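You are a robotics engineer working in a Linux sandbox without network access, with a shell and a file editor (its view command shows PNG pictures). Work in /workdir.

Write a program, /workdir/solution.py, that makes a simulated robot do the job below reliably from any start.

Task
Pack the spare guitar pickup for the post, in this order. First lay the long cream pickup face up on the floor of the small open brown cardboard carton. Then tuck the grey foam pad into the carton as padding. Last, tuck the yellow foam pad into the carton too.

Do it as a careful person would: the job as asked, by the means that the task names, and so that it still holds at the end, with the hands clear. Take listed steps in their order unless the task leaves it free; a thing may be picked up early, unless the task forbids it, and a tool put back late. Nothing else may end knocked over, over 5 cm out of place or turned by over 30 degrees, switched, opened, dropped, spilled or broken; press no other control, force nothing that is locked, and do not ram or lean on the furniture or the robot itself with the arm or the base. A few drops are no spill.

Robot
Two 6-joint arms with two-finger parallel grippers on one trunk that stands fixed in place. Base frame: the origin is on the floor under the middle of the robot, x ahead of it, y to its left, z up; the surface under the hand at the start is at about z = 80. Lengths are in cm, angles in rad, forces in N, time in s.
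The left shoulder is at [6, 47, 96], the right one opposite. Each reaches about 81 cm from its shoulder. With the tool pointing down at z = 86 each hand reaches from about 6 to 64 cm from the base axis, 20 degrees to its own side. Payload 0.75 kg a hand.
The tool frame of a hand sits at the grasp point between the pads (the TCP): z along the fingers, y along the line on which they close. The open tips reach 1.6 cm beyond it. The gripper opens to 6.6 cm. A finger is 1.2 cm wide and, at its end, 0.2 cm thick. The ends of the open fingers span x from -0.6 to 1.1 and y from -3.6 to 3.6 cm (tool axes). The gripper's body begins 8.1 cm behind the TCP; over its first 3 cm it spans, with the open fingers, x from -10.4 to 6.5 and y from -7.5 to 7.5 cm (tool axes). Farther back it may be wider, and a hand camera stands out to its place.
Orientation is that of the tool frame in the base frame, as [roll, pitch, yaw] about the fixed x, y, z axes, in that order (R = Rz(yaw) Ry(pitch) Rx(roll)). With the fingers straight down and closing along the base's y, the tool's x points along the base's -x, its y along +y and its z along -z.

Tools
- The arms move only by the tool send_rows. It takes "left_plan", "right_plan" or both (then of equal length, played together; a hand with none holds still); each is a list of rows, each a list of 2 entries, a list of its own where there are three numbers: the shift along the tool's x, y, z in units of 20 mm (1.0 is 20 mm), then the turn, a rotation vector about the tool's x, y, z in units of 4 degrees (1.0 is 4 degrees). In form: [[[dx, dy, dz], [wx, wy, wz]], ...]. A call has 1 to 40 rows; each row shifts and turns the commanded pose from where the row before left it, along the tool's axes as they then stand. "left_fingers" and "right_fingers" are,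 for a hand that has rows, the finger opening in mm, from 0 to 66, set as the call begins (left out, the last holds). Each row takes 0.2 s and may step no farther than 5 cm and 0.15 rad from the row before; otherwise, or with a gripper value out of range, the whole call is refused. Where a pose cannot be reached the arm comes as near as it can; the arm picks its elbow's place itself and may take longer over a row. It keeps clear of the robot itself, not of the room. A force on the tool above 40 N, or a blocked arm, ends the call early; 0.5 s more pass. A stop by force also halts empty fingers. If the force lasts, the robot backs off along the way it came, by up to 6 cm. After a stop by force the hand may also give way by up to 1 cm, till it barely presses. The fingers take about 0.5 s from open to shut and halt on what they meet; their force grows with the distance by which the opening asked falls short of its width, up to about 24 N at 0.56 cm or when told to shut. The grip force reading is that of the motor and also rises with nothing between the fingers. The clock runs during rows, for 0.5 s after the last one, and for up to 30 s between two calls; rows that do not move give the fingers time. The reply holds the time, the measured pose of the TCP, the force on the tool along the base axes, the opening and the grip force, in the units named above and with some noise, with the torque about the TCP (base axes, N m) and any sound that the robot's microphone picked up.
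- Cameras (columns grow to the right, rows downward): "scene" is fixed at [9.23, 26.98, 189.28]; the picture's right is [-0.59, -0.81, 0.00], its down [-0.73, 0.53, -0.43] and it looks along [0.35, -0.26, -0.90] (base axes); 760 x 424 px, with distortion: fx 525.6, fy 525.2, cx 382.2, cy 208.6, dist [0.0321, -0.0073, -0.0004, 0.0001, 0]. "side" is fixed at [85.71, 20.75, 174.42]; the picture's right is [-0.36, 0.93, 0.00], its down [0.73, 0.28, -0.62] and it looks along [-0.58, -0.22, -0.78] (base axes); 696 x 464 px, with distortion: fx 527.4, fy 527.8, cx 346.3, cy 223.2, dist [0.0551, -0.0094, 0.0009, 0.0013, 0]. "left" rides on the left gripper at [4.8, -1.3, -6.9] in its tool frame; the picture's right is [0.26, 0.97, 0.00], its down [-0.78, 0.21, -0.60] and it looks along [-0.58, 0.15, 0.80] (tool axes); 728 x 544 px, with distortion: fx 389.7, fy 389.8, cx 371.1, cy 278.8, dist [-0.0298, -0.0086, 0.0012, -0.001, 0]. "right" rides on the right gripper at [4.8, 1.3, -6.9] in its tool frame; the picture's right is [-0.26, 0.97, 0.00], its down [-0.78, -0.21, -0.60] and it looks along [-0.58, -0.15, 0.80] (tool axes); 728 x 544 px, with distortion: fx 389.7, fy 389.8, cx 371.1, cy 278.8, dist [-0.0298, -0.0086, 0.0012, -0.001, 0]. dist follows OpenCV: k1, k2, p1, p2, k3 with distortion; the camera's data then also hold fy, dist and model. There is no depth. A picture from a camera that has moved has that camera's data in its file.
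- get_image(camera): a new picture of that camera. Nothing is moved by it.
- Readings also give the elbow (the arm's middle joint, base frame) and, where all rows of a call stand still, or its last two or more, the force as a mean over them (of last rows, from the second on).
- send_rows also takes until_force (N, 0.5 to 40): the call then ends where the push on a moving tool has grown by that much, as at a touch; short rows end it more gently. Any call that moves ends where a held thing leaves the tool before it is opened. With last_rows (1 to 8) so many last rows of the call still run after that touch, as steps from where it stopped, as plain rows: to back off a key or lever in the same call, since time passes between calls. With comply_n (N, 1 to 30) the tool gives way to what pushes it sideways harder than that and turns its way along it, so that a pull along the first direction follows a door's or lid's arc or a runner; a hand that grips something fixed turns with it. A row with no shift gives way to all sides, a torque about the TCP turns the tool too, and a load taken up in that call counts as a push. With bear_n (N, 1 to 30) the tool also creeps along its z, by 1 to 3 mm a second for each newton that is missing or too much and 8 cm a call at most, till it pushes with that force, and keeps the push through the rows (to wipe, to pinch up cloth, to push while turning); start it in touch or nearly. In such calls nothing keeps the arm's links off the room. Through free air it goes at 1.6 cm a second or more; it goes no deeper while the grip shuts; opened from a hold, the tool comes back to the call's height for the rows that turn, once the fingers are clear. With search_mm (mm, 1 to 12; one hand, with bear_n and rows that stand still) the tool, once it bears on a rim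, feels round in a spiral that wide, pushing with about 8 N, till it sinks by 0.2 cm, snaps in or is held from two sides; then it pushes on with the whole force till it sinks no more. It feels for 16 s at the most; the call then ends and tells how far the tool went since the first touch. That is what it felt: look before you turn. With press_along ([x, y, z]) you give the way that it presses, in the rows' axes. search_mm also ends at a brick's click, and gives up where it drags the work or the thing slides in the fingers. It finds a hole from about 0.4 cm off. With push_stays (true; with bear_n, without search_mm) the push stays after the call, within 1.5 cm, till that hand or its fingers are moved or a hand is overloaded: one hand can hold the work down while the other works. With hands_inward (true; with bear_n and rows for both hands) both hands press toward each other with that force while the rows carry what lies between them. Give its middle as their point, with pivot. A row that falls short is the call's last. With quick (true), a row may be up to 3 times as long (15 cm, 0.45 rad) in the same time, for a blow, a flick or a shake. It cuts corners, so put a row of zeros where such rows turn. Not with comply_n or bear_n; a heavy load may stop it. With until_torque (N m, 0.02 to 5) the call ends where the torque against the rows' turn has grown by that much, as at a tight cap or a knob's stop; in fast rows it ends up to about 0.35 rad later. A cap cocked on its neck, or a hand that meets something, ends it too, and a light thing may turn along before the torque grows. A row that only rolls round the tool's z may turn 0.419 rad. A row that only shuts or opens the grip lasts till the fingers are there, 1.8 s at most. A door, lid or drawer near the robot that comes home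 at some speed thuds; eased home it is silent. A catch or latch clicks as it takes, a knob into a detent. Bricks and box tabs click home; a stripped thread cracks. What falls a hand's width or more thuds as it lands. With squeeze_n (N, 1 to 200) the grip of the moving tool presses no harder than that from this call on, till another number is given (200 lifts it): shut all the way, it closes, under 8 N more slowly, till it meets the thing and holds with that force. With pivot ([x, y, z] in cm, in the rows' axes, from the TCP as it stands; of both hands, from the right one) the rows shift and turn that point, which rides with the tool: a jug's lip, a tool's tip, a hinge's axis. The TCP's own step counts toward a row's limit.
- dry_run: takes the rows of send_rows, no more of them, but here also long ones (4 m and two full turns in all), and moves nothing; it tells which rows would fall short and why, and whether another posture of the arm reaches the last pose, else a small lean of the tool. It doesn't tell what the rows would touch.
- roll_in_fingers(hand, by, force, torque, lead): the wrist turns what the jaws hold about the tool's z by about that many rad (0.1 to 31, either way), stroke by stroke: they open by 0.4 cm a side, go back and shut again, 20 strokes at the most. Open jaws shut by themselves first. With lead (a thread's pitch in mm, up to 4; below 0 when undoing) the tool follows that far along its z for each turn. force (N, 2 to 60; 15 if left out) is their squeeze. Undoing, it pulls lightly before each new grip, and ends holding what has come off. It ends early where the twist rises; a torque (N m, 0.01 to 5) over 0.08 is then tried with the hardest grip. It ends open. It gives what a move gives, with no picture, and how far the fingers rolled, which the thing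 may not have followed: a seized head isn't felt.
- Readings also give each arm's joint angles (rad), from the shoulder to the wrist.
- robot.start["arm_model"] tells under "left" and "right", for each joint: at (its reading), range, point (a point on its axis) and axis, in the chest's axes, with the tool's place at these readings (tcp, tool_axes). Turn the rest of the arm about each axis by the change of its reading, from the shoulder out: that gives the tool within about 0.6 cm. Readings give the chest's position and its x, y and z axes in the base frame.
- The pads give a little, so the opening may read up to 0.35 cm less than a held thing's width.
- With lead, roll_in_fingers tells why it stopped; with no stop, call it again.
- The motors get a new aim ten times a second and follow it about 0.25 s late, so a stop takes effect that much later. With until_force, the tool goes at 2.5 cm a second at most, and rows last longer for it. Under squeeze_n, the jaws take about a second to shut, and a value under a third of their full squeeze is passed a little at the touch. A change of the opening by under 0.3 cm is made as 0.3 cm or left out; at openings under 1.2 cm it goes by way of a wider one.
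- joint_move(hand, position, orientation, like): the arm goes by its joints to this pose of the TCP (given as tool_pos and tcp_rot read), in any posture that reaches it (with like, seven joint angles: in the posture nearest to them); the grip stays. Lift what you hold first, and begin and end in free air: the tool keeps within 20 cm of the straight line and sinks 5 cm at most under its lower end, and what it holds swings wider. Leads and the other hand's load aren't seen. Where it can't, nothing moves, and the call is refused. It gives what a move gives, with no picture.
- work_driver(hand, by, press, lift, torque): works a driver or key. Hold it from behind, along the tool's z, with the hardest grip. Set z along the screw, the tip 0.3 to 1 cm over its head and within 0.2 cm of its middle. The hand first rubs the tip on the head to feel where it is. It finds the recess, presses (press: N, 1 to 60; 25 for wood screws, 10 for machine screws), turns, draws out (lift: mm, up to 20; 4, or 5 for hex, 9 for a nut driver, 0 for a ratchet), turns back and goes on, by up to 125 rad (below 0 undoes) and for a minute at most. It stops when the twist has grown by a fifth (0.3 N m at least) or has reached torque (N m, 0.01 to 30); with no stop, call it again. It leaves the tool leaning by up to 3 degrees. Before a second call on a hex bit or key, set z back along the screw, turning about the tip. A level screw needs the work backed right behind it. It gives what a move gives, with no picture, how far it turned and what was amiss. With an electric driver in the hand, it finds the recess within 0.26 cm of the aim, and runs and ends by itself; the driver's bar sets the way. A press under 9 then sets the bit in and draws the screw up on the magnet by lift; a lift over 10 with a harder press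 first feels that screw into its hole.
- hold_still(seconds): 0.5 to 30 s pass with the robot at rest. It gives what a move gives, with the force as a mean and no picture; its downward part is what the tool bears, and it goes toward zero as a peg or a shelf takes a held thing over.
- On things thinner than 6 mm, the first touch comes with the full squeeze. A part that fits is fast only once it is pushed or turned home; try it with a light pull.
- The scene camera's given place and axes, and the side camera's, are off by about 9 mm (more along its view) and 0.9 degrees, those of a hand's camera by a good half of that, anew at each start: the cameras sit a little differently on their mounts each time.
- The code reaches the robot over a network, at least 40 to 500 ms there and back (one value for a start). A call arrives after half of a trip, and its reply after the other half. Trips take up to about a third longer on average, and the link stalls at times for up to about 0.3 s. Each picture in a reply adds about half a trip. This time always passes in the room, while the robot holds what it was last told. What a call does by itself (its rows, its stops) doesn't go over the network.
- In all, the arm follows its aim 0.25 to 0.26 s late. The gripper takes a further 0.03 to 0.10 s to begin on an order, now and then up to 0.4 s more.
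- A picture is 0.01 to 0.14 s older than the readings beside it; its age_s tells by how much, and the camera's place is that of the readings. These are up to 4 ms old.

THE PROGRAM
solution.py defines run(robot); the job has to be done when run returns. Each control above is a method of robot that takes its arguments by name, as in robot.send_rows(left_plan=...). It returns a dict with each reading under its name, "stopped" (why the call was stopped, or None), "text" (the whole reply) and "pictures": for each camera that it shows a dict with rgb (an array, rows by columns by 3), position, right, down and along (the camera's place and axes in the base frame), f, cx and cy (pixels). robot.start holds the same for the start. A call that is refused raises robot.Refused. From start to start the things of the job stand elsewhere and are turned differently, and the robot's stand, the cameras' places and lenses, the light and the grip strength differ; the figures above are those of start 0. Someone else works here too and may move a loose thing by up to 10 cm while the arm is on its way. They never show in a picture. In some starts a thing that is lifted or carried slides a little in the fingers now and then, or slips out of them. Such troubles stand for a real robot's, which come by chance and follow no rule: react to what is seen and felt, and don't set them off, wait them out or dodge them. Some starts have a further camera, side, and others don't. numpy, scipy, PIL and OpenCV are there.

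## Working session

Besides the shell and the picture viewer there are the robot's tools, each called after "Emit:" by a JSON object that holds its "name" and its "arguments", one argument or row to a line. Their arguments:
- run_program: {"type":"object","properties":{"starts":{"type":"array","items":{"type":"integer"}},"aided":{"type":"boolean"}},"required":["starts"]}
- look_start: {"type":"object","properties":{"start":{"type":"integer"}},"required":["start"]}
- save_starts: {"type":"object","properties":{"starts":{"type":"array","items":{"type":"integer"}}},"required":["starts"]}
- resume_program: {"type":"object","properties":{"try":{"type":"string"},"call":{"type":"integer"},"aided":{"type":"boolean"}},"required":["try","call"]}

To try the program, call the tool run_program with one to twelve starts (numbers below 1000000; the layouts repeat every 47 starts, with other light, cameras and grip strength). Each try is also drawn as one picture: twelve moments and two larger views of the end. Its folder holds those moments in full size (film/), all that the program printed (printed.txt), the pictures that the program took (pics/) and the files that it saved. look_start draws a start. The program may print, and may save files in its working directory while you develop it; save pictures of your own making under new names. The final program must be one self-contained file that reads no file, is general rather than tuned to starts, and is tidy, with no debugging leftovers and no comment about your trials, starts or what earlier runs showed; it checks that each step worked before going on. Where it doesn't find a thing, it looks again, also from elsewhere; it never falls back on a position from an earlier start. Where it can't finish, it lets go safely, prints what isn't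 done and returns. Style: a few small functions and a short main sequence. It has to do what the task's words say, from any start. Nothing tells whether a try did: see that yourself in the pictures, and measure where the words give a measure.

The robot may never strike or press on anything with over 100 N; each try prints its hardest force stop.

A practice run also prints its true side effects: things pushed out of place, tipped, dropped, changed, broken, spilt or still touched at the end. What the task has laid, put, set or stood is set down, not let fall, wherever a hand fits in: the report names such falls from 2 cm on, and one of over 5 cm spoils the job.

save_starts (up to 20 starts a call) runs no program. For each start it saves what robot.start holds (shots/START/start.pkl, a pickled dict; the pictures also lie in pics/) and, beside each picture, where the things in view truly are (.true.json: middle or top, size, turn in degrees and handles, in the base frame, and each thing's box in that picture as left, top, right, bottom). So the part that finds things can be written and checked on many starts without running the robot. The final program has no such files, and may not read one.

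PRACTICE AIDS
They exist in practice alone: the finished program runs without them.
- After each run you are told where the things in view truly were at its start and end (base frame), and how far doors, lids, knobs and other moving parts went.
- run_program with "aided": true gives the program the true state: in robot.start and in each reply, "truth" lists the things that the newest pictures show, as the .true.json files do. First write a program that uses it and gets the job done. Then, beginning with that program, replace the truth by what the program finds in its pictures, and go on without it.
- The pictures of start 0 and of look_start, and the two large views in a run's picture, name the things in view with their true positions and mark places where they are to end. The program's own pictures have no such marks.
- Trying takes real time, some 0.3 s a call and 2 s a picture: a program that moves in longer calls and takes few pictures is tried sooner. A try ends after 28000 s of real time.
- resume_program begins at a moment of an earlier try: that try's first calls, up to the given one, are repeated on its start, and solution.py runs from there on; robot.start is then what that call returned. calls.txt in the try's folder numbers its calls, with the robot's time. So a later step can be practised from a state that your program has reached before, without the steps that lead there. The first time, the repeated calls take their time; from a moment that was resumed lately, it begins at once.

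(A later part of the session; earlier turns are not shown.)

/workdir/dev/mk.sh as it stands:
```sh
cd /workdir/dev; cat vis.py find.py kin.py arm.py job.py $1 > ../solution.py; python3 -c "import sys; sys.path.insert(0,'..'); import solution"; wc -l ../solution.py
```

```bash
cd /workdir/dev; cat job.py
```

```text
# ---------------------------------------------------------------- the job

FLOOR, RIM, INSIDE = 0.4, 3.6, 6.6
FLARE = 0.39

# tips: their height over the thing's foot; open, shut: openings round it and on it; roll: lean toward the pickup's side;
# entry, slot: where it passes the rim and where it ends, along the carton and across toward the pickup's side.
Way = namedtuple("Way", "tips open shut roll entry slot")
WAYS = {PICKUP: Way(0.5, 3.4, 0.0, 0.0, (-0.5, 0.2), (-1.1, 2.25)),
        GREY: Way(1.7, 5.5, 3.0, 0.0, (-1.7, -0.5), (-2.3, -0.9)),
        YELLOW: Way(1.8, 6.6, 3.6, 0.25, (3.0, -0.5), (3.2, -1.0))}
TUCKS = ((2.7, -0.5), (2.2, -0.2), (1.9, -0.4), (2.4, 0.1))


class Job:
    """The two arms, where things were last seen, and the steps of the packing."""

    def __init__(self, robot):
        self.robot = robot
        self.arms = [Arm(robot, side) for side in ("left", "right")]
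        self.packer, self.side, self.carton = self.arms[0], 1, None
        self.where, self.packed, self.mistaken, self.padded, self.brought = {}, [], [], False, set()

    # ------------------------------------------------------------ looking

    def overview(self):
        """Pictures of the fixed cameras with both arms out of the way."""
        for arm in self.arms:
            arm.park()
        cameras = [name for name in ("scene", "side") if name in self.robot.start["pictures"]]
        return [View(self.robot.get_image(camera=name)["pictures"][name]) for name in cameras]

    def lookouts(self):
        """Pictures of the bench, set by set, from ever new places."""
        yield self.overview() + [arm.look() for arm in self.arms]
        for y in (22, 42, 8):
            views = []
            for arm in self.arms:
                arm.go(flat([28, y * np.sign(arm.chain.shoulder[1]), BENCH], 0), [0, 0, 20], (0, 0))
                views.append(arm.look())
                arm.park()
            yield views

    def search(self, shapes):
        """Finds roughly where things lie, passing over places that a close look has ruled out."""
        for views in self.lookouts():
            for shape in shapes:
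                wrong = [T for mistaken, T in self.mistaken if mistaken is shape]
                known = shape is CARTON and self.carton is not None
                found = [(score + 0.3 * (apart(T, self.carton) < 14 if known else -any(apart(T, other) < 4 for other in wrong)), T)
                         for view in views for score, T in candidates(view, shape)]
                score, T = max(found, key=lambda one: one[0])
                if score > 0.5:
                    self.where[shape] = aligned(T, self.carton if known else T)
            shapes = [shape for shape in shapes if shape not in self.where]
            if not shapes:
                return
        raise Trouble(f"the {shapes[0].name} is nowhere to be seen")

    def approach(self, arm, shape, tips, lean, slack, **options):
        """Takes the fingertips to a point by a thing, again and again until a look finds the thing unmoved."""
        wide = tips[2] > 8
        for _ in range(5):
            frame = self.where[shape]
            if tips[2] < 6 and length(carry(frame, tips) - carry(arm.at, TIP)) > 5:
                arm.rise(7)
            arm.go(frame, tips, lean, **options)
            view = self.look(arm)
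            loose = wide and not (shape is CARTON and (arm.held or self.padded and arm.levelled))
            fit = recognise(view, shape, frame, need=0.55 if shape is CARTON else 0.65, **({} if loose else {"lean": 0.015, "tint": 0}))
            if fit is None:
                if wide and not arm.held:
                    self.mistaken.append((shape, self.where.pop(shape)))
                raise Trouble(f"the {shape.name} is not where it was")
            clear = fit.seen > 0.7 and min(fit.ends, fit.sides) > 0.85
            T = self.where[shape] = aligned(arm.level(view, fit.pose) if shape is CARTON and loose and clear else fit.pose, frame)
            if apart(frame, T) < slack and abs(yaw_of(inv(frame) @ T)) < 0.2:
                return view
        raise Trouble(f"the {shape.name} does not lie still")

    def look(self, arm):
        """A picture from a hand, with what it holds blanked out."""
        view = arm.look()
        if arm.held:
            shape, T = arm.held, arm.at @ arm.in_hand
            if not arm.gripping:
                raise Trouble(f"the {shape.name} is not in the fingers")
            note_hold(arm, view)
            ring = outline(shape._replace(length=shape.length + (1.4 if shape is PICKUP else 0.4)), 24)[0]
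            view.hide(carry(T, np.vstack([ring, ring + UP * shape.height])), 6)
        return view

    # ------------------------------------------------------------ planning

    def use(self, arm):
        for other in self.arms:
            if other is not arm:
                other.park()

    def slot(self, place, height):
        return np.array([place[0], self.side * place[1], height])

    def plan(self):
        """Chooses the packing arm and, while the carton is empty, which way round it is filled."""
        options = []
        for arm in self.arms:
            for yaw in (0,) if self.packed else (0, np.pi):
                frame = self.where[CARTON] @ flat([0, 0, 0], yaw)
                cost = np.mean([arm.lean(frame, [u, 0, 7])[0] for u in (-2, 3)])
                cost += 0.02 * sum(min(arm.best_grip(self.where[s], 0)[0], 10) for s in WAYS if s in self.where)
                options.append((cost if arm is self.packer and not yaw else 1.1 * cost + 0.1, arm, frame))
        _, self.packer, self.where[CARTON] = min(options, key=lambda option: option[0])
        if not self.packed:
            self.side = 1 if carry(inv(self.where[CARTON]), self.packer.chain.shoulder)[1] > 0 else -1

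    def lean_for(self, shape, pitch=0.0, roll=0.0):
        return self.packer.lean(self.where[CARTON], self.slot(WAYS[shape].entry, 7), (pitch, self.side * roll))[1]

    def survey(self, shape):
        """Looks into the carton with the packing arm's empty hand."""
        if CARTON not in self.where:
            self.search([CARTON])
        for _ in range(3):
            self.plan()
            arm, frame = self.packer, self.where[CARTON]
            self.use(arm)
            lean = self.lean_for(shape)
            view = self.approach(arm, CARTON, vantage(lean), lean, 1.2, opening=WIDE)
            self.plan()
            self.carton = self.where[CARTON]
            if self.packer is arm and abs(yaw_of(inv(frame) @ self.where[CARTON])) < 1.5:
                return view
        raise Trouble("no arm gets a good look at the carton")

    def room(self):
        """For every place on the map, how much bare bench there is around it."""
        bare = np.zeros(MAP.shape[:2])
        for view in self.overview():
            _, T = candidates(view, CARTON)[0]
            if CARTON in self.where and apart(T, self.where[CARTON]) < 5:
                view.place[:2, 3] += self.where[CARTON][:2, 3] - T[:2, 3]
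            plain = cv2.medianBlur(from_above(view, likeness(view, PLAIN), 0), 5) > 0.5
            bare += np.where(plain, 1, -2) * (from_above(view, np.ones(view.hidden.shape), 0) > 0.5)
        return cv2.distanceTransform((bare > 0).astype(np.uint8), cv2.DIST_L2, 5) * CELL

    def spot(self, arm, lean, pitch, room):
        """A bare place where one arm can set a thing down and the packing arm takes it easily."""
        options = []
        for place, free in zip(MAP[::6, ::6].reshape(-1, 2), room[::6, ::6].ravel()):
            if free > 3.5 and 25 < place[0] < 50 and apart(flat([*place, 0], 0), pose(arm.chain.shoulder)) < 64:
                for turned in (-0.6, 0, 0.6, np.pi - 0.6, np.pi, np.pi + 0.6):
                    T = flat([*place, BENCH], self.packer.bearing(pose([*place, 0])) + turned)
                    cost = 4 * arm.lean(T, [0, 0, 3], lean)[0] + self.packer.best_grip(T, pitch)[0]
                    options.append((cost + 0.6 * max(7 - free, 0) ** 2 + 0.01 * apart(T, arm.at), T))
        if not options:
            raise Trouble("there is no bare place on the bench")
        return min(options, key=lambda option: option[0])[1]

    # ------------------------------------------------------------ handling

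    def pick_up(self, arm, shape, pitch):
        """Takes a thing that has just been seen from near and lifts it clear."""
        way = WAYS[shape]
        _, lean, self.where[shape] = arm.best_grip(self.where[shape], pitch)
        self.approach(arm, shape, UP * way.tips + backward(lean) * (7 - way.tips), lean, 0.9)
        self.approach(arm, shape, UP * way.tips + backward(lean) * (4.3 - way.tips), lean, 0.6, opening=way.open)
        arm.go(self.where[shape], UP * way.tips, lean, within=0.45)
        fit = recognise(arm.look(), shape, self.where[shape], need=0.4, tint=0, radius=0, lean=0.015)
        if fit is None or length(carry(inv(fit.pose) @ arm.at, TIP) - UP * way.tips) > 0.85:
            raise Trouble(f"the {shape.name} is not between the fingers")
        x, _, z = (inv(arm.at) @ fit.pose)[:3, 3]
        arm.held, arm.in_hand = shape, pose([x, 0, z], hand(np.eye(4), [0, 0, 0], (lean[0], 0))[:3, :3].T)
        arm.taken = self.where[shape], lean
        arm.fingers(way.shut)
        note_hold(arm, arm.look())
        arm.rise(way.tips + 5.5)
        self.look(arm)
        return lean[0]

    def carrying(self, arm, point, lean):
        """Where the fingertips are when the held thing's foot is at a point."""
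        return point + hand(np.eye(4), [0, 0, 0], lean)[:3, :3] @ (TIP - arm.in_hand[:3, 3])

    def set_down(self, arm, T, lean):
        shape = arm.held
        arm.go(T, self.carrying(arm, UP * 5.5, lean), lean)
        arm.go(T, self.carrying(arm, UP * 0.8, lean), lean)
        arm.go(T, self.carrying(arm, UP * -0.1, lean), lean, touching=True)
        arm.held, self.where[shape] = None, T
        arm.fingers(WAYS[shape].open)
        arm.rise(8)

    def fetch(self, shape):
        """Gets a thing into the packing hand, by way of a nearer place on the bench if it lies badly for that hand."""
        pitch, limit = self.lean_for(shape)[0], 2.0
        for _ in range(4):
            if shape not in self.where:
                self.search([shape])
            costs = {arm: arm.best_grip(self.where[shape], pitch if arm is self.packer else 0)[0] for arm in self.arms}
            direct = costs[self.packer] < limit
            arm = self.packer if direct else min(costs, key=costs.get)
            room = None if direct else self.room()
            self.use(arm)
            _, lean, self.where[shape] = arm.best_grip(self.where[shape], pitch if direct else 0)
            self.approach(arm, shape, vantage(lean), lean, 2.0, opening=WIDE)
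            if direct and arm.best_grip(self.where[shape], pitch)[0] < limit + 2:
                return self.pick_up(arm, shape, pitch)
            if not direct:
                lean = (self.pick_up(arm, shape, 0), 0)
                self.set_down(arm, self.spot(arm, lean, pitch, room), lean)
                limit = 30.0
        raise Trouble(f"the {shape.name} cannot be brought within reach")

    def hover(self, arm, place, lean):
        """Brings the held thing to just over a place in the carton; False if the carton is not under it."""
        for height, slack in ((RIM + 2.2, 1.3), (RIM + 0.9, 0.6)):
            frame = self.where[CARTON]
            arm.go(frame, self.carrying(arm, self.slot(place, height), lean), lean, within=height - RIM - 0.3)
            fit = fit_shape(self.look(arm), CARTON, frame, (28, 20, 12, 7, 4), lean=0.02, lift=0.3, shift=0.4)
            note_fit("hover", CARTON, fit)
            if fit.sides < 0.6 or apart(fit.pose, frame) > slack:
                return False
            self.where[CARTON] = aligned(fit.pose, frame)
        return True

    def put_in(self, shape, pitch):
        """Lowers the held thing into the carton and lets go of it."""
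        arm, (roll, entry, slot) = self.packer, WAYS[shape][-3:]
        lean = self.lean_for(shape, pitch, roll)
        if shape is PICKUP:
            entry = (entry[0], entry[1] - 3.2 * np.tan(self.side * lean[1]))
            slot = (slot[0], entry[1] + 0.3)
        self.brought.add(shape)
        if not self.hover(arm, entry, lean):
            self.approach(arm, CARTON, vantage(lean, 9 * np.sign(arm.mount[1, 3]), 12), lean, 1.2)
            if not self.hover(arm, entry, lean):
                raise Trouble("the carton has shifted")
        frame = self.where[CARTON]
        foot = FLOOR + 0.05 if shape is PICKUP else FLOOR + 0.2 + 1.6 * np.sin(abs(lean[1]))
        self.padded = shape is not PICKUP
        arm.go(frame, self.carrying(arm, self.slot(entry, RIM - 0.9), lean), lean)
        arm.go(frame, self.carrying(arm, self.slot(slot, 2.25), lean), lean, touching=shape is not PICKUP)
        arm.go(frame, self.carrying(arm, self.slot(slot, foot), lean), lean, touching=True)
        note_pic(arm)
        self.let_go(arm, frame, lean)

    def let_go(self, arm, frame, lean):
        """Opens the fingers step by step on the way up, keeping them clear of the carton's walls."""
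        wanted, arm.held = arm.held.width + 0.5, None
        for rise in (0.0, 0.5, 0.5, 0.5, 0.5, 0.5):
            tips = carry(inv(frame) @ arm.at, TIP) + rise * backward(lean)
            rolls = np.array([-1, 1]) * lean[1]
            walls = INSIDE / 2 - 0.25 - np.tan(FLARE + rolls) * (RIM - tips[2] + wanted / 2 * np.sin(rolls)).clip(0)
            opening = max(min(wanted, walls.sum()), arm.opening)
            tips[1] = np.clip(tips[1], min(opening / 2 - walls[0], 0), max(walls[1] - opening / 2, 0))
            arm.go(frame, tips, lean, opening=opening, touching=True)
            note_pic(arm)
            if arm.opening < opening - 0.15:
                arm.fingers(arm.opening - 0.35)
            if arm.opening > wanted - 0.4:
                break
        arm.rise(7, touching=True)

    # ------------------------------------------------------------ in the carton

    def lying(self, view, shape):
        """A thing's pose in the carton's frame, or None if it is not in there."""
        frame = self.where[CARTON]
        guess = frame @ pose(self.slot(WAYS[shape].slot, FLOOR))
        fit = recognise(view, shape._replace(solid=False), guess, need=0.4, radius=8, lean=0.1, lift=0.8)
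        T = None if fit is None else inv(frame) @ fit.pose
        note_lying(shape, fit, T)
        if fit is not None and abs(T[0, 3]) < 4.5 and abs(T[1, 3]) < 2.8 and tilt_of(T) < 0.7:
            return T

    def spread(self, T):
        """Slides the pickup against its wall by opening the fingers between it and the wall opposite."""
        arm, frame, lean = self.packer, self.where[CARTON], self.lean_for(PICKUP)
        roll = self.side * lean[1]
        height, drop = 1.0 + abs(np.sin(roll)), 1.5 * np.sin(roll)
        behind = 0.2 + (RIM - height - drop) * max(np.tan(FLARE - roll), 0) / np.cos(lean[0])
        ahead = 0.2 + (FLOOR + PICKUP.height - height + drop) * np.tan(FLARE + roll) / np.cos(lean[0])
        low, high = behind - INSIDE / 2, WAYS[PICKUP].slot[1] - PICKUP.width / 2 - ahead
        start = (T[0, 3] + 0.7 + np.tan(lean[0]), min(self.side * T[1, 3] - PICKUP.width / 2 - ahead - 0.4, (low + high) / 2))
        arm.go(frame, self.slot(start, 4.5), lean, opening=0)
        arm.go(frame, self.slot(start, height), lean, within=0.6)
        arm.go(frame, self.slot((start[0], (low + high) / 2), height), lean, touching=True)
        arm.fingers((high - low) / np.cos(roll) + 0.15)
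        note_pic(arm)
        arm.fingers(1.4)
        arm.rise(7)

    def press(self, shape, T, count):
        """Tucks a pad down with the fingertips, next to the end of the pickup or where it stands highest."""
        arm, frame, lean = self.packer, self.where[CARTON], self.lean_for(shape)
        place = np.clip(T[:2, 3] + np.clip(4 * T[2, :2], -0.7, 0.7), [-4, -1.1], [4, 1.1])
        if shape is YELLOW:
            place = self.slot(TUCKS[count], 0)[:2]
        arm.go(frame, [*place, 6.5], lean, opening=2.4)
        arm.go(frame, [*place, 4.5], lean)
        arm.go(frame, [*place, 1.5], lean, touching=True)
        note_pic(arm)
        arm.rise(7)

    def recover(self):
        """Empties the hands safely and lifts them after a step went wrong."""
        for arm in self.arms:
            if arm.held and arm.gripping:
                arm.rise(8)
                self.set_down(arm, *arm.taken)
            elif arm.held:
                self.where[arm.held] = aligned(pose([*arm.at[:2, 3], BENCH]) @ pose(axes=(arm.at @ arm.in_hand)[:3, :3]), arm.at)
                arm.held = None
            if not arm.parked:
                arm.rise(8)

    def pack(self, shape):
        """Gets one thing into its place in the carton, whatever state earlier attempts left."""
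        settled = 0
        for _ in range(9):
            try:
                view = self.survey(shape)
                T = self.lying(view, shape) if shape in self.brought else None
                if T is None:
                    self.put_in(shape, self.fetch(shape))
                    self.where.pop(shape)
                    continue
                if shape not in self.packed:
                    self.packed.append(shape)
                if shape is PICKUP and settled < 2 and self.side * T[1, 3] < WAYS[shape].slot[1] - 0.3:
                    self.spread(T)
                elif shape is not PICKUP and settled < 4 and carry(T, outline(shape)[0] + UP * shape.height)[:, 2].max() > RIM:
                    self.press(shape, T, settled)
                else:
                    return
                settled += 1
            except Trouble as trouble:
                print("Trying again:", trouble)
                self.recover()
        raise Trouble(f"the {shape.name} is not in the carton")


def run(robot):
    job = Job(robot)
    try:
        job.search([CARTON, *WAYS])
        for shape in WAYS:
            job.pack(shape)
    except Trouble as trouble:
        print("Not done:", trouble)
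    for arm in job.arms:
        arm.park()
```

```bash
cd /workdir/dev; cat dbg.py res.py x2.py rp.py t9.py summ.py pics.py ed.py
```

```text
import pickle as _pk
np.set_printoptions(precision=2, suppress=True, linewidth=200)
LOG=[]; MOVES=[]; TRUTH={}; LINES=[]; SPY=[None]
NM={CARTON.name:'open screw carton',PICKUP.name:'cream spare pickup',GREY.name:'grey foam cleaning pad',YELLOW.name:'yellow foam wax applicator'}
_print=print
def say(*a): LINES.append('#%d t%.0f '%(SPY[0].n,SPY[0].clock)+' '.join(str(x) for x in a))
def print(*a): say('>>',*a); _print('#%d'%SPY[0].n,*a)
def tpose(shape):
    t=TRUTH[NM[shape.name]]
    if 'corners' in t:
        c=np.array(t['corners']); a=c[1]-c[0]+c[2]-c[3]; b=c[2]-c[1]+c[3]-c[0]
        if (length(a)<length(b))!=(shape.name==YELLOW.name): a=b
        y=np.arctan2(a[1],a[0])
    else: y=np.radians(t['yaw'])
    return flat([*t['centre'][:2],80],y)
def truth_line(job):
    if NM[CARTON.name] not in TRUTH: return ''
    C=aligned(tpose(CARTON),np.eye(4) if job.carton is None else job.carton); o='TRUTH carton %s %.0f z%.1f'%(C[:2,3],np.degrees(yaw_of(C)),TRUTH[NM[CARTON.name]]['centre'][2])
    for sh in (PICKUP,GREY,YELLOW):
        if NM[sh.name] not in TRUTH: continue
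        t=TRUTH[NM[sh.name]]; r=inv(C)@aligned(tpose(sh),C)
        if length(r[:2,3])<8: o+=' | %s %s z%.1f yaw%.0f top%s %s'%(sh.name[:4],r[:2,3]*[1,job.side],t['centre'][2],np.degrees(yaw_of(r)),t.get('top_z') or t['foot_top_z'][1],t.get('tilt',''))
    return o
class Spy:
    def __init__(s,robot):
        s.r=robot; s.start=dict(robot.start); s.Refused=robot.Refused; s.clock=0; s.n=0; s.pic=0; s.note(robot.start); SPY[0]=s
        if NOSIDE: s.start['pictures']={k:v for k,v in s.start['pictures'].items() if k!='side'}
    def note(s,r):
        s.clock=r.get('clock',s.clock); s.last=r if 'clock' in r else s.last
        for t in r.get('truth',[]): TRUTH[t['name']]=t
        return r
    def __getattr__(s,k):
        def f(**kw):
            s.n+=1; r=s.note(getattr(s.r,k)(**kw))
            if r.get('stopped'): say('TEXT',r['text'][:400])
            return r
        return f
NOSIDE=True
_move=Arm.move
def _m(self,goal,*a,**kw):
    try: _move(self,goal,*a,**kw)
    finally:
        L=self.robot.last
        say('  ',self.side[0],'to',carry(goal,TIP),'err',carry(self.at,TIP)-carry(goal,TIP),'rot %.1f'%np.degrees(length(turn_of(inv(goal)@self.at))),'tilt %.0f'%np.degrees(np.arccos(min(1,-goal[2,2]))),'F',np.round(L[self.side+'_ft_force']),'o',self.opening,L[self.side+'_gripper_force'])
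Arm.move=_m
_look=Arm.look
def _l(self):
    v=_look(self); v.n=self.robot.n
    LOG.append(dict(n=v.n,side=self.side,at=self.at,mount=self.mount,opening=self.opening,held=self.held and self.held.name,in_hand=self.in_hand,truth=dict(TRUTH),where={k.name:T for k,T in JOB[0].where.items()},jside=JOB[0].side,tags=[]))
    return v
Arm.look=_l
def fs(fit): return 'None' if fit is None else '%s yaw %.0f tilt %.1f e%.2f s%.2f seen%.2f'%(fit.pose[:3,3],np.degrees(yaw_of(fit.pose)),np.degrees(tilt_of(fit.pose)),fit.ends,fit.sides,fit.seen)
def note_fit(tag,shape,fit): say('   fit',tag,shape.name,fs(fit)); LOG[-1]['tags'].append((tag,shape.name,fit and tuple(fit)))
_rec=recognise
def recognise(view,shape,guess,**kw):
    fit=_rec(view,shape,guess,**kw); note_fit('rec',shape,fit); LOG[-1].setdefault('calls',[]).append((shape.name,shape.solid,guess,kw,view.place,fit and tuple(fit)))
    if fit: LINES[-1]+=' col%.2f'%coloured(view,shape,fit.pose)
    return fit
def note_hold(arm,view):
    T=arm.at@arm.in_hand; fit=fit_shape(view,arm.held,T,(30,20,12,7,4),lean=.15,lift=1.,shift=1.); d=inv(T)@fit.pose
    say('   hold',arm.held.name,d[:3,3],np.degrees(turn_of(d)).round(),'e%.2f s%.2f col%.2f'%(fit.ends,fit.sides,coloured(view,arm.held,T)),'in_hand',arm.in_hand[:3,3],'true',carry(inv(arm.at),TRUTH[NM[arm.held.name]]['centre']) if TRUTH else '',TRUTH.get(NM[arm.held.name],{}).get('tilt',''))
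def note_pic(arm): arm.look(); say('   pic o',arm.opening,truth_line(JOB[0]))
def note_lying(shape,fit,T):
    LOG[-1]['tags'].append(('lying',shape.name,T))
    say('   lying',shape.name,None if T is None else (T[:3,3]*[1,JOB[0].side,1],np.degrees(turn_of(T)).round()),'droop',np.degrees(JOB[0].packer.droop),truth_line(JOB[0]))
JOB=[None]; _init=Job.__init__
def _i(self,robot): JOB[0]=self; _init(self,robot)
Job.__init__=_i
def _wrap(name):
    f=getattr(Job,name)
    def g(self,*a,**k):
        say('==',name,*[getattr(x,'name',getattr(x,'side','')) if not isinstance(x,np.ndarray) else '' for x in a]); r=f(self,*a,**k)
        if name=='search': say('   where',{k.name:T[:2,3] for k,T in self.where.items()})
        if name=='spot': say('   spot',r[:2,3],np.degrees(yaw_of(r)))
        return r
    setattr(Job,name,g)
for _n in ('search','survey','fetch','pick_up','set_down','spot','put_in','hover','let_go','spread','press','recover'): _wrap(_n)
_run=run
def run(robot):
    try: _run(Spy(robot))
    finally:
        _print('end t%.0f'%SPY[0].clock,JOB[0].packer.side,truth_line(JOB[0]))
        open('log.txt','w').write('\n'.join(LINES)); _pk.dump(LOG,open('log.pkl','wb')); _pk.dump(MOVES,open('moves.pkl','wb'))

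def resumed(robot,run,n,start):
    """Job rebuilt from the log of a run at its last look before call n."""
    S=_pk.load(open(f'/workdir/shots/{start}/start.pkl','rb')); now=dict(robot.start)
    sp=Spy(robot); sp.start={**S,**{k:v for k,v in now.items() if k!='pictures'}}; sp.start['arm_model']=S['arm_model']; sp.n=n
    job=Job(sp); L=[l for l in _pk.load(open(f'/workdir/runs/{run}/log.pkl','rb')) if l['n']<=n][-1]
    arm=[a for a in job.arms if a.side==L['side']][0]; job.packer=arm; job.side=L['jside']
    for a in job.arms: a.parked=a is not arm
    arm.mount=L['mount']; arm.calibrated=arm.levelled=True
    import re
    d=['0 0 0']+[re.search(r'droop \[(.*?)\]',l).group(1) for l in open(f'/workdir/runs/{run}/log.txt') if 'droop' in l and int(l.split()[0][1:])<=n]
    arm.droop=np.radians([float(x) for x in d[-1].split()])
    SH={s.name:s for s in (CARTON,PICKUP,GREY,YELLOW)}
    job.where={SH[k]:T for k,T in L['where'].items()}; job.carton=job.where[CARTON]; job.packed=[PICKUP,GREY]; job.padded=True
    arm.held=L['held'] and SH[L['held']]; arm.in_hand=L['in_hand']
    M=[m for m in _pk.load(open(f'/workdir/runs/{run}/moves.pkl','rb')) if m[0]==arm.side]
    m=min(M,key=lambda m:length(m[5]-arm.joints)); arm.command=arm.chain.forward(m[4])[0]
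    return job,arm
def show(tag,arm):
    arm.look(); t=truth_line(JOB[0]); _print(tag,'tip',(carry(inv(JOB[0].where[CARTON])@arm.at,TIP)*[1,JOB[0].side,1]),'o',arm.opening,t[6:t.index('|')],t[t.index('| yell'):] if '| yell' in t else '')
    return TRUTH[NM[YELLOW.name]]['top_z']
def st(tag,arm,cam=None):
    arm.look()
    if cam: arm.robot.get_image(camera=cam)
    t=TRUTH[NM['pickup']]; _print(SPY[0].n,tag,'tip',carry(arm.at,TIP),'o',arm.opening,'F',arm.robot.last[arm.side+'_ft_force'],t['centre'],t['yaw'],'tilt',t['tilt'],t['foot_top_z'])
def run(robot):
    job,arm=resumed(robot,'011_start6',29,6); _print(list(robot.start['pictures']))
    def frame(): return aligned(tpose(PICKUP),flat([0,0,0],1.5))@pose([0,0,.1])
    def H(f,tips,roll,**k): arm.move(hand(f,tips,(0,np.radians(roll))),**k)
    st('start',arm,'scene')
    for r0,r1 in ((20,-42),(20,-42),(0,-50)):
        f=frame(); s=np.sin(np.radians(r0)); 
        H(f,[0,0,7],0,opening=3.2); st('above',arm); H(f,[0,0,4],r0); H(f,[0,0,.1+1.5*s],r0); st('down',arm)
        arm.send(arm.command,1,None,0) if 0 else None
        H(f,[0,0,.15+1.05*s],r0,opening=1.6,touching=True); arm.fingers(1.3); st('grip',arm)
        H(f,[0,0,3],r0); st('lift',arm); H(f,[0,0,3],r1); st('rolled',arm,'scene')
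        H(f,[0,0,1.5],r1); st('low',arm); H(f,[0,0,1.8],r1,opening=3.2,touching=True); st('open',arm)
        H(f,np.array([0,0,1.8])+2.5*backward((0,np.radians(r1))),r1); st('back',arm); H(f,[0,-2,8],0); H(f,[-2.5,0,11],0,opening=6.6); st('end',arm,'scene')
    open('log.txt','w').write('\n'.join(LINES)); _pk.dump(LOG,open('log.pkl','wb'))
import sys,pickle,json,glob,os,cv2,numpy as np
from pics import picmap
exec(''.join(open(f).read() for f in ('vis.py','find.py','kin.py','arm.py','job.py')))
np.set_printoptions(precision=2,suppress=True,linewidth=200)
SH={s.name:s for s in (CARTON,PICKUP,GREY,YELLOW)}
NM={CARTON.name:'open screw carton',PICKUP.name:'cream spare pickup',GREY.name:'grey foam cleaning pad',YELLOW.name:'yellow foam wax applicator'}
def tpose(L,shape):
    t=L['truth'][NM[shape.name]]
    if 'corners' in t:
        c=np.array(t['corners']); a=c[1]-c[0]+c[2]-c[3]; b=c[2]-c[1]+c[3]-c[0]
        if (length(a)<length(b))!=(shape.name==YELLOW.name): a=b
        y=np.arctan2(a[1],a[0])
    else: y=np.radians(t['yaw'])
    return flat([*t['centre'][:2],t['centre'][2]-{'carton':1.8,'pickup':.7}.get(shape.name,1.4)],y)
_c={}
def looks(run):
    if run not in _c: _c[run]=({l['n']:l for l in pickle.load(open(f'/workdir/runs/{run}/log.pkl','rb'))},picmap(run))
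    return _c[run][0]
def view_of(run,n):
    L=looks(run)[n]; f=_c[run][1][n]; p=json.load(open(f[:-4]+'.json')); p['rgb']=cv2.imread(f)[...,::-1]
    v=View(p,L['at']@L['mount'])
    for s in (1,-1): v.hide(carry(L['at'],finger(FINGER_BODY,L['opening'],s)),4)
    if L['held']:
        sh=SH[L['held']]; ring=outline(sh._replace(length=sh.length+(1.4 if sh is PICKUP else .4)),24)[0]; v.hide(carry(L['at']@L['in_hand'],np.vstack([ring,ring+UP*sh.height])),6)
    return v,L
def draw(v,items,crop=None,im=None):
    im=np.ascontiguousarray((v.rgb if im is None else im).clip(0,255).astype(np.uint8)[...,::-1])
    for sh,T,col in items:
        r=outline(sh,60)[0]
        for h in (sh.height,)+((0,) if sh.solid else ()): cv2.polylines(im,[(v.project(carry(T,r+UP*h))*4).clip(-9e4,9e4).astype(np.int32)],True,col,1,cv2.LINE_AA,2)
    if crop is not None:
        c=v.project(crop[:3,3]+UP*1.5).astype(int); im=cv2.copyMakeBorder(im,400,400,400,400,cv2.BORDER_CONSTANT)[c[1]+250:c[1]+550,c[0]+250:c[0]+550]
    return im
def sheet(ims,cols,sc=1):
    ims=[cv2.resize(i,None,fx=sc,fy=sc,interpolation=cv2.INTER_AREA) for i in ims]
    while len(ims)%cols: ims.append(ims[0]*0)
    cv2.imwrite('/tmp/m1.png',np.vstack([np.hstack(ims[i:i+cols]) for i in range(0,len(ims),cols)]))
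def fs(fit): return 'None' if fit is None else '%s yaw %.0f tilt %.1f e%.2f s%.2f seen%.2f'%(fit.pose[:3,3],np.degrees(yaw_of(fit.pose)),np.degrees(tilt_of(fit.pose)),fit.ends,fit.sides,fit.seen)
from rp import *
from multiprocessing import Pool
def one(a):
    run,n=a; v,L=view_of(run,n); out=[]; tags=L['tags']; C=None
    for i,(tag,name,old) in enumerate(tags):
        sh=SH[name]; z=carry(L['at'],TIP)[2]-80
        if tag=='lying': continue
        lying=i+1<len(tags) and tags[i+1][0]=='lying'
        if lying:
            if C is None: continue
            Ct=aligned(tpose(L,CARTON),C); T=inv(Ct)@aligned(tpose(L,sh),Ct) if NM[name] in L['truth'] else np.eye(4)*99
            if length(T[:2,3])>6: continue
            s=WAYS[sh].slot; g=C@pose([s[0],s[1]*L['jside'],.4]); f=recognise(v,sh._replace(solid=False),g,need=.4,radius=8,lean=.1,lift=.8)
            o=tags[i+1][2]; e=lambda X: None if X is None else (X[:3,3]-T[:3,3],round(np.degrees(tilt_of(X))))
            out.append(('L',run,n,name,'z%.1f'%T[2,3],'old',e(o),'new',e(f and inv(C)@f.pose),f and 'e%.2f s%.2f'%(f.ends,f.sides))); continue
        g=L['where'][name]
        if tag=='hover': f=fit_shape(v,sh,g,(28,20,12,7,4),lean=.02,lift=.3,shift=.4)
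        else: f=recognise(v,sh,g,**(dict(need=.55) if sh is CARTON else dict(need=.4,tint=0,radius=0,lean=.015) if z<3 else dict(lean=.015,tint=0) if z<8 else {}))
        if sh is CARTON and f: C=aligned(f.pose,g)
        if (old is None)!=(f is None) or f and (length(f.pose[:3,3]-old[0][:3,3])>.25 or min(f.ends,f.sides)<min(old[1:3])-.15): out.append((tag,run,n,name,'z%.0f'%z,'true',tpose(L,sh)[:3,3],'old',fs(old and Fit(*old)),'new',fs(f)))
    return out
if __name__=='__main__':
    A=[(os.path.basename(r),n) for p in sys.argv[1:] for r in sorted(glob.glob(f'/workdir/runs/{p}_*')) for n,l in looks(os.path.basename(r)).items() if l['tags']]
    R=[o for r in Pool(os.cpu_count()).map(one,A) for o in r]; print(len(A),os.cpu_count())
    for o in sorted(R,key=lambda o:(o[0],o[3])): print(*[str(x).replace('array','').replace('start','') for x in o])
import sys,glob,re
for d in sorted(glob.glob(f'/workdir/runs/{sys.argv[1]}_*')):
    print('##',d.split('/')[-1])
    for l in open(d+'/log.txt'):
        if re.search(sys.argv[2],l): print('  ',re.sub(r'droop \[.*?\] |array|TRUTH ','',l.rstrip())[:int(sys.argv[3]) if len(sys.argv)>3 else 230])
import sys,glob,os,pickle,cv2,numpy as np
def picmap(run):
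    calls=[l.split() for l in open(f'/workdir/runs/{run}/calls.txt')]
    ns=[int(c[0]) for c in calls if len(c)>3 and c[3].startswith('get_image')]
    fs=sorted(f for f in glob.glob(f'/workdir/runs/{run}/pics/*.png') if not os.path.basename(f).startswith('000'))
    return dict(zip(ns,fs))
if __name__=='__main__':
    cols,sc=int(sys.argv[1]),float(sys.argv[2]); ims=[]
    for a in sys.argv[3:]:
        if '_' in a: run=a; m=picmap(run); continue
        im=cv2.resize(cv2.imread(m[int(a)]),(int(728*sc),int(544*sc)),interpolation=cv2.INTER_AREA); cv2.putText(im,run[4:]+' '+a,(4,16),0,.5,(0,255,0),1); ims.append(im)
    while len(ims)%cols: ims.append(ims[0]*0)
    cv2.imwrite('/tmp/m1.png',np.vstack([np.hstack(ims[i:i+cols]) for i in range(0,len(ims),cols)]))
def sub(f,a,b):
    s=open(f).read(); assert s.count(a)==1,(f,a,s.count(a)); open(f,'w').write(s.replace(a,b))
def between(f,a,b,new):
    s=open(f).read(); i=s.index(a); j=s.index(b,i) if b else len(s); open(f,'w').write(s[:i]+new+s[j:])
```

```bash
cd /workdir/dev; mkdir -p old/v9; cp *.py old/v9/; sh mk.sh dbg.py; grep -n "put_in yellow" -A48 ../runs/011_start16/log.txt | cut -c1-260 | sed 's/TRUTH //; s/| pick.*| yell/| yell/' | head -90
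```

```text
948 ../solution.py
110:#86 t106 == put_in yellow pad 
111-#86 t106 == hover right  
112-#87 t109    r to [54.08  1.24 87.5 ] err [ 0.33 -0.39 -0.45] rot 0.6 tilt 38 F [-26. -20.  -1.] o 3.49 3.1
113-#88 t109    hold yellow pad [ 0.03 -0.02 -0.26] [ 1. -4.  8.] e0.61 s0.43 col0.86 in_hand [1.3 0.  3.1] true [0.88 0.03 1.92] 
114-#88 t109    fit hover carton [54.63 -2.14 80.1 ] yaw 100 tilt 0.7 e0.80 s0.92 seen0.24
115-#89 t110    r to [54.06  0.77 86.29] err [ 0.11 -0.2  -0.88] rot 1.0 tilt 38 F [23. 18. -1.] o 3.49 2.5
116-#90 t112    r to [53.77 -0.36 87.79] err [-0.08 -0.11 -0.61] rot 0.2 tilt 38 F [22. 17. -2.] o 3.49 1.6
117-#91 t113    r to [54.06  0.77 86.29] err [ 0.16 -0.15 -0.36] rot 0.4 tilt 38 F [-26. -20.  -1.] o 3.49 2.1
118-#92 t113    hold yellow pad [ 0.01 -0.53 -0.23] [-6. -3. -0.] e0.61 s0.50 col0.89 in_hand [1.3 0.  3.1] true [0.85 0.03 1.92] 
119-#92 t113    fit hover carton [54.7  -2.37 80.09] yaw 100 tilt 0.4 e0.00 s1.00 seen0.23
120-#93 t115    r to [54.12  0.53 84.48] err [0.07 0.06 0.29] rot 0.1 tilt 38 F [4. 5. 6.] o 3.5 2.5
121-#94 t116    r to [54.57  0.82 84.03] err [-0.09  0.04  0.1 ] rot 0.3 tilt 38 F [-25. -19.   2.] o 3.5 2.4
122-#95 t117    r to [54.57  0.82 82.88] err [0.03 0.13 0.31] rot 0.2 tilt 38 F [6. 6. 8.] o 3.5 2.6
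123-#96 t117    pic o 3.5 carton [54.6 -2.1] 100 z81.8 | yell [ 2.74 -0.58] z82.8 yaw-2 top84.6 
124-#96 t117 == let_go right  
125-#97 t119    r to [54.6   0.94 83.19] err [ 0.04 -0.    0.03] rot 0.3 tilt 38 F [-15. -13.   4.] o 4.67 0.0
126-#98 t119    pic o 4.67 carton [54.5 -2.1] 100 z82.1 | yell [ 2.74 -0.58] z83.3 yaw-3 top85.3 
127-#100 t122    r to [54.5   0.6  83.75] err [-0.05  0.2  -0.15] rot 0.1 tilt 38 F [15. 12. -6.] o 5.17 0.0
128-#101 t122    pic o 5.17 carton [54.5 -2.3] 99 z82.1 | yell [ 2.78 -0.34] z84.0 yaw1 top86.0 
129-#103 t125    r to [54.29  0.22 84.04] err [-0.1   0.02 -0.35] rot 0.1 tilt 38 F [27. 21. -6.] o 5.19 0.1
130-#104 t125    pic o 5.19 carton [54.3 -2.9] 101 z82.2 | yell [ 2.87 -0.46] z83.9 yaw-2 top86.0 
131-#106 t127    r to [54.3  -0.21 84.22] err [-0.05 -0.05 -0.24] rot 0.3 tilt 38 F [26. 20. -6.] o 5.54 0.1
132-#107 t127    pic o 5.54 carton [54.5 -3.1] 110 z81.8 | yell [ 2.77 -0.58] z83.7 yaw-7 top85.9 
133-#108 t129    r to [54.25 -0.26 87.  ] err [ 0.05 -0.07 -0.26] rot 0.3 tilt 38 F [-3. -1. -9.] o 5.54 0.0
134-#108 t129 == survey yellow pad
135-#109 t132    r to [53.45 -8.9  88.66] err [-0.11 -0.04  0.01] rot 0.3 tilt 32 F [22. 14. -4.] o 6.6 0.1
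136-#110 t132    fit rec carton [54.52 -2.65 79.97] yaw 110 tilt 0.4 e0.74 s0.86 seen0.96 col0.39
137-#110 t132    fit rec yellow pad [55.15 -6.04 81.62] yaw 26 tilt 9.6 e0.94 s0.78 seen1.00 col0.71
138-#110 t132    lying yellow pad (array([-3.4 ,  0.6 ,  1.65]), array([ 10.,   2., -85.])) droop [0.46 0.41 0.  ] carton [54.5 -3.1] 110 z81.8 | yell [ 3.12 -0.5 ] z83.6 
139-#110 t132 == press yellow pad  
140-#111 t134    r to [54.04  0.06 86.47] err [ 0.02 -0.07  0.28] rot 0.2 tilt 29 F [-25. -24.  -2.] o 2.4 0.0
141-#112 t136    r to [54.04  0.06 84.47] err [0.16 0.06 0.5 ] rot 0.5 tilt 29 F [6. 5. 7.] o 2.39 0.0
142-#113 t138    r to [54.04  0.06 81.47] err [0.39 0.18 1.05] rot 1.2 tilt 29 F [ 6.  5. 11.] o 2.36 0.1
143-#114 t138    pic o 2.36 carton [54.5 -3.1] 110 z81.8 | yell [ 3.33 -0.79] z81.7 yaw-1 top83.9 
144-#115 t140    r to [54.44  0.24 87.  ] err [-0.08 -0.13 -0.58] rot 0.9 tilt 30 F [ -1.  -1. -10.] o 2.4 0.0
145-#115 t140 == survey yellow pad
146-#116 t142    r to [53.75 -8.73 89.02] err [-0.19 -0.04  0.44] rot 0.6 tilt 29 F [18. 14. -2.] o 6.6 0.1
147-#117 t142    fit rec carton [54.39 -2.65 79.99] yaw 111 tilt 0.1 e0.77 s1.00 seen1.00 col0.38
148-#117 t142    fit rec yellow pad [55.4  -5.11 81.12] yaw -156 tilt 9.1 e0.92 s0.83 seen1.00 col0.72
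149-#117 t142    lying yellow pad (array([-2.65, -0.09,  1.13]), array([ -1., -10.,  93.])) droop [0.46 0.41 0.  ] carton [54.4 -3.1] 110 z81.8 | yell [ 3.24 -0.75] z82.8
150-#117 t142 == press yellow pad  
151-#118 t145    r to [53.8  -0.52 86.49] err [-0.08  0.04 -0.47] rot 0.2 tilt 29 F [-25. -22.  -1.] o 2.39 0.1
152-#119 t146    r to [53.8  -0.52 84.49] err [0.01 0.06 0.23] rot 0.1 tilt 29 F [7. 5. 6.] o 2.39 0.1
153-#120 t148    r to [53.8  -0.52 81.49] err [0.31 0.14 0.99] rot 1.2 tilt 29 F [ 7.  5. 10.] o 2.39 0.0
154-#121 t148    pic o 2.39 carton [54.4 -3. ] 110 z81.8 | yell [ 3.2  -0.85] z81.8 yaw0 top84.1 
155-#122 t151    r to [54.11 -0.39 87.  ] err [0.07 0.02 0.18] rot 0.3 tilt 30 F [ -2.  -2. -10.] o 2.39 0.0
156-#122 t151 == survey yellow pad
157-#123 t154    r to [53.63 -8.74 89.04] err [-0.05 -0.03  0.54] rot 0.8 tilt 29 F [22. 16. -1.] o 6.59 0.1
158-#124 t154    fit rec carton [54.25 -2.62 80.  ] yaw 111 tilt 0.1 e0.75 s0.97 seen1.00 col0.32
```

```bash
cd /workdir/dev; for s in 4 1 3 5; do echo "## $s"; grep -n "put_in yellow" -A36 ../runs/011_start$s/log.txt | grep -v "hold\|fit " | cut -c1-300 | sed 's/TRUTH //; s/| pick.*| yell/| yell/' | sed -n 5,24p; done
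```

```text
## 4
141-#113 t144    l to [48.57 13.45 84.13] err [-0.13 -0.03 -0.36] rot 0.3 tilt 14 F [-4.  3.  3.] o 3.63 2.7
142-#114 t145    l to [49.1  13.54 83.68] err [ 0.11 -0.1   0.14] rot 0.2 tilt 14 F [-12.   9.   2.] o 3.63 2.3
143-#115 t147    l to [49.1  13.54 82.41] err [ 0.16 -0.01  0.18] rot 0.2 tilt 14 F [ 4. -4.  6.] o 3.63 2.1
144-#116 t147    pic o 3.63 carton [47.6 15.5] -63 z81.8 | yell [ 3.09 -0.56] z82.6 yaw-1 top84.3 
145-#116 t147 == let_go left  
146-#117 t148    l to [49.09 13.43 82.6 ] err [-0.17  0.01 -0.16] rot 0.6 tilt 14 F [-14.  15.   2.] o 5.02 0.3
147-#118 t148    pic o 5.02 carton [47.3 15.3] -65 z81.8 | yell [ 3.07 -0.67] z82.7 yaw3 top84.4 
148-#119 t150    l to [48.81 13.38 82.94] err [ 0.1  -0.13  0.37] rot 0.4 tilt 14 F [ 18. -16.  -4.] o 5.34 0.0
149-#120 t150    pic o 5.34 carton [47.3 15.2] -64 z81.8 | yell [ 3.17 -0.79] z83.0 yaw2 top85.0 
150-#121 t152    l to [48.9  13.25 87.  ] err [-0.05 -0.36  0.36] rot 0.9 tilt 14 F [ 1. -1. -9.] o 5.34 0.1
151-#121 t152 == survey yellow pad
152-#122 t154    l to [45.74 18.07 90.81] err [ 0.13 -0.22  0.43] rot 0.9 tilt 0 F [ 17. -12.  -2.] o 6.59 0.0
155-#123 t154    lying yellow pad (array([ 3.12, -0.31,  1.55]), array([ -4., -14.,  -0.])) droop [ 3.63 -0.74  0.  ] carton [47.3 15.2] -64 z81.8 | yell [ 3.17 -0.79] z83.0 yaw2 top85.0 
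156-#123 t154 == press yellow pad  
157-#124 t157    l to [49.06 13.23 86.77] err [ 0.09 -0.05  0.16] rot 0.1 tilt 0 F [-22.  16.  -3.] o 2.41 0.0
158-#125 t159    l to [49.06 13.23 84.77] err [-0.08  0.09 -0.1 ] rot 0.4 tilt 0 F [ 4. -3.  6.] o 2.41 0.5
159-#126 t160    l to [49.06 13.23 81.77] err [ 0.21 -0.14  0.77] rot 0.6 tilt 0 F [ 3. -2. 11.] o 2.39 0.1
160-#127 t160    pic o 2.39 carton [47.3 15.2] -64 z81.8 | yell [ 3.3  -0.84] z81.6 yaw-2 top82.9 
161-#128 t163    l to [49.27 13.09 87.  ] err [ 0.09  0.12 -0.18] rot 0.3 tilt 1 F [-1. -0. -9.] o 2.41 0.0
162-#128 t163 == survey yellow pad
## 1
173-#129 t213    r to [42.57 -9.94 84.57] err [ 0.09 -0.09 -0.08] rot 0.7 tilt 14 F [-0. -1.  5.] o 3.64 1.7
174-#130 t215    r to [42.98 -9.58 84.12] err [0.35 0.23 0.24] rot 0.7 tilt 14 F [-11. -12.   2.] o 3.64 1.1
175-#131 t217    r to [42.98 -9.58 82.86] err [0.01 0.25 0.13] rot 0.8 tilt 14 F [3. 3. 6.] o 3.64 1.4
176-#132 t217    pic o 3.64 carton [ 43.5 -12.6] 104 z81.8 | yell [ 3.2  -0.39] z82.6 yaw2 top84.3 
177-#132 t217 == let_go right  
178-#133 t219    r to [42.86 -9.38 82.99] err [0.05 0.17 0.21] rot 0.4 tilt 14 F [-10. -14.   0.] o 5.05 0.1
179-#134 t219    pic o 5.05 carton [ 43.2 -12.6] 107 z81.8 | yell [ 3.21 -0.77] z83.0 yaw-1 top84.7 
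180-#135 t222    r to [42.59 -9.32 83.7 ] err [-0.2  -0.06 -0.57] rot 1.1 tilt 14 F [12. 14. -4.] o 5.54 0.0
181-#136 t222    pic o 5.54 carton [ 43.  -12.8] 107 z81.9 | yell [ 3.24 -0.68] z82.9 yaw-2 top84.6 
182-#137 t225    r to [42.4  -9.38 87.  ] err [-0.02 -0.   -0.73] rot 0.9 tilt 13 F [-0. -2. -8.] o 5.55 0.0
183-#137 t225 == survey yellow pad
184-#138 t228    r to [ 44.28 -15.13  91.11] err [ 0.14  0.01 -0.03] rot 0.3 tilt 0 F [-6. -5. -6.] o 6.6 0.0
187-#139 t228    lying yellow pad (array([ 3.18, -0.99,  1.86]), array([-12., -11.,  -4.])) droop [0.83 0.1  0.  ] carton [ 42.7 -13. ] 108 z81.8 | yell [ 3.23 -0.73] z83.0 yaw-2 top84.8 
188-#139 t228 == press yellow pad  
189-#140 t231    r to [ 42.07 -10.41  86.5 ] err [0.18 0.29 0.11] rot 0.9 tilt 0 F [-12. -14.   0.] o 2.42 0.0
190-#141 t233    r to [ 42.07 -10.41  84.5 ] err [-0.09  0.09  0.05] rot 0.3 tilt 0 F [3. 4. 6.] o 2.42 0.1
191-#142 t235    r to [ 42.07 -10.41  81.5 ] err [0.2  0.15 0.54] rot 0.6 tilt 0 F [ 3.  4. 10.] o 2.42 0.0
192-#143 t235    pic o 2.42 carton [ 42.7 -12.9] 108 z81.8 | yell [ 3.11 -0.8 ] z81.5 yaw1 top83.0 
193-#144 t238    r to [ 42.27 -10.26  87.  ] err [-0.18 -0.3  -0.9 ] rot 1.5 tilt 0 F [-2. -1. -8.] o 2.42 0.2
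194-#144 t238 == survey yellow pad
## 3
137-#109 t148    r to [44.68 -7.2  84.33] err [ 0.02 -0.4  -0.53] rot 0.5 tilt 14 F [-2. -0.  5.] o 3.46 2.2
138-#110 t149    r to [45.11 -6.88 83.88] err [ 0.02  0.   -0.07] rot 0.4 tilt 14 F [-16. -16.   0.] o 3.46 2.1
139-#111 t150    r to [45.11 -6.88 82.61] err [ 0.02 -0.01 -0.02] rot 0.1 tilt 14 F [3. 3. 6.] o 3.46 2.4
140-#112 t150    pic o 3.46 carton [42.2 -5.3] -35 z81.8 | yell [ 3.15 -0.74] z82.4 yaw-1 top84.2 
141-#112 t150 == let_go right  
142-#113 t152    r to [45.13 -6.9  82.59] err [-0.07 -0.09 -0.14] rot 0.3 tilt 14 F [-3. -3.  2.] o 4.97 0.4
143-#114 t152    pic o 4.97 carton [42.2 -5.4] -35 z81.8 | yell [ 3.15 -0.74] z82.5 yaw-1 top84.3 
144-#115 t154    r to [44.99 -7.09 82.95] err [-0.01 -0.06  0.24] rot 0.2 tilt 14 F [16. 16. -5.] o 5.26 0.0
145-#116 t154    pic o 5.26 carton [42.  -5.5] -35 z81.8 | yell [ 3.23 -0.8 ] z82.6 yaw0 top84.4 
146-#117 t156    r to [44.99 -7.15 87.  ] err [0.01 0.02 0.33] rot 0.1 tilt 14 F [-0. -1. -9.] o 5.26 0.0
147-#117 t156 == survey yellow pad
148-#118 t158    r to [39.99 -4.38 90.77] err [0.06 0.05 0.06] rot 0.4 tilt 0 F [-17. -24.  -6.] o 6.59 0.1
151-#119 t158    lying yellow pad (array([ 2.98, -1.01,  1.32]), array([ 9.,  6., -3.])) droop [ 4.05 -1.36  0.  ] carton [42.  -5.5] -35 z81.8 | yell [ 3.23 -0.8 ] z82.6 yaw0 top84.4 
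152-#119 t158 == press yellow pad  
153-#120 t161    r to [44.74 -6.63 86.2 ] err [-0.05 -0.13  0.05] rot 0.6 tilt 0 F [-19. -20.  -0.] o 2.38 0.0
154-#121 t162    r to [44.74 -6.63 84.2 ] err [0.34 0.33 0.53] rot 1.1 tilt 0 F [2. 3. 5.] o 2.38 0.1
155-#122 t164    r to [44.74 -6.63 81.2 ] err [0.2  0.21 0.9 ] rot 1.4 tilt 0 F [11. 12. 15.] o 2.34 0.2
156-#123 t164    pic o 2.34 carton [41.9 -5.7] -37 z81.8 | yell [ 3.26 -0.83] z81.6 yaw-1 top83.1 
157-#124 t166    r to [44.94 -6.42 87.  ] err [-0.37 -0.25 -0.36] rot 0.8 tilt 1 F [-1. -1. -8.] o 2.38 0.1
158-#124 t166 == survey yellow pad
## 5
135-#107 t129    r to [42.65  0.14 84.16] err [-0.02  0.07 -0.  ] rot 0.2 tilt 17 F [1. 4. 6.] o 3.5 2.4
136-#108 t130    r to [43.19  0.1  83.71] err [-0.08  0.12  0.1 ] rot 0.3 tilt 17 F [-12. -15.   2.] o 3.5 3.0
137-#109 t131    r to [43.19  0.1  82.44] err [0.12 0.13 0.1 ] rot 0.5 tilt 17 F [3. 5. 5.] o 3.5 2.5
138-#110 t131    pic o 3.5 carton [41.6 -1.7] 62 z81.8 | yell [ 3.19 -0.46] z82.5 yaw1 top84.3 
139-#110 t131 == let_go right  
140-#111 t133    r to [43.24  0.27 82.55] err [ 0.13 -0.08 -0.03] rot 0.3 tilt 17 F [-12. -18.   1.] o 4.81 0.5
141-#112 t133    pic o 4.81 carton [41.5 -1.6] 63 z81.8 | yell [ 3.18 -0.74] z82.7 yaw0 top84.4 
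142-#113 t134    r to [43.06  0.24 83.01] err [ 0.12 -0.14 -0.48] rot 0.6 tilt 17 F [10. 10. -5.] o 5.06 0.1
143-#114 t134    pic o 5.06 carton [41.4 -1.7] 63 z81.8 | yell [ 3.18 -0.74] z82.7 yaw1 top84.5 
144-#116 t137    r to [42.9   0.04 83.01] err [ 0.07  0.   -0.45] rot 0.4 tilt 17 F [18. 22. -2.] o 5.06 0.1
145-#117 t137    pic o 5.06 carton [41.2 -1.7] 63 z81.8 | yell [ 3.09 -0.78] z82.7 yaw-2 top84.5 
146-#119 t140    r to [42.67 -0.07 82.97] err [ 0.06 -0.01 -0.47] rot 0.2 tilt 17 F [14. 23. -3.] o 5.04 0.0
147-#120 t140    pic o 5.04 carton [41.1 -1.7] 64 z81.8 | yell [ 3.03 -0.75] z82.7 yaw-3 top84.5 
148-#122 t142    r to [42.52 -0.07 83.1 ] err [-0.03 -0.26 -0.5 ] rot 1.0 tilt 17 F [ 5.  5. -5.] o 5.08 0.1
149-#123 t142    pic o 5.08 carton [40.9 -1.9] 64 z81.8 | yell [ 2.94 -0.79] z82.8 yaw-4 top84.5 
150-#125 t145    r to [42.31 -0.38 83.01] err [ 0.06  0.   -0.46] rot 0.2 tilt 17 F [16. 23. -2.] o 5.04 0.0
151-#126 t145    pic o 5.04 carton [40.8 -1.9] 64 z81.8 | yell [ 2.9 -0.7] z82.8 yaw-3 top84.5 
152-#128 t149    r to [42.32 -0.41 87.  ] err [-0.04 -0.06 -0.69] rot 0.3 tilt 17 F [ 2.  4. -8.] o 4.74 1.1
153-#128 t149 == survey yellow pad
154-#129 t151    r to [39.59 -5.73 90.37] err [ 0.12  0.06 -0.23] rot 0.4 tilt 10 F [14. 17. -2.] o 6.6 0.0
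```

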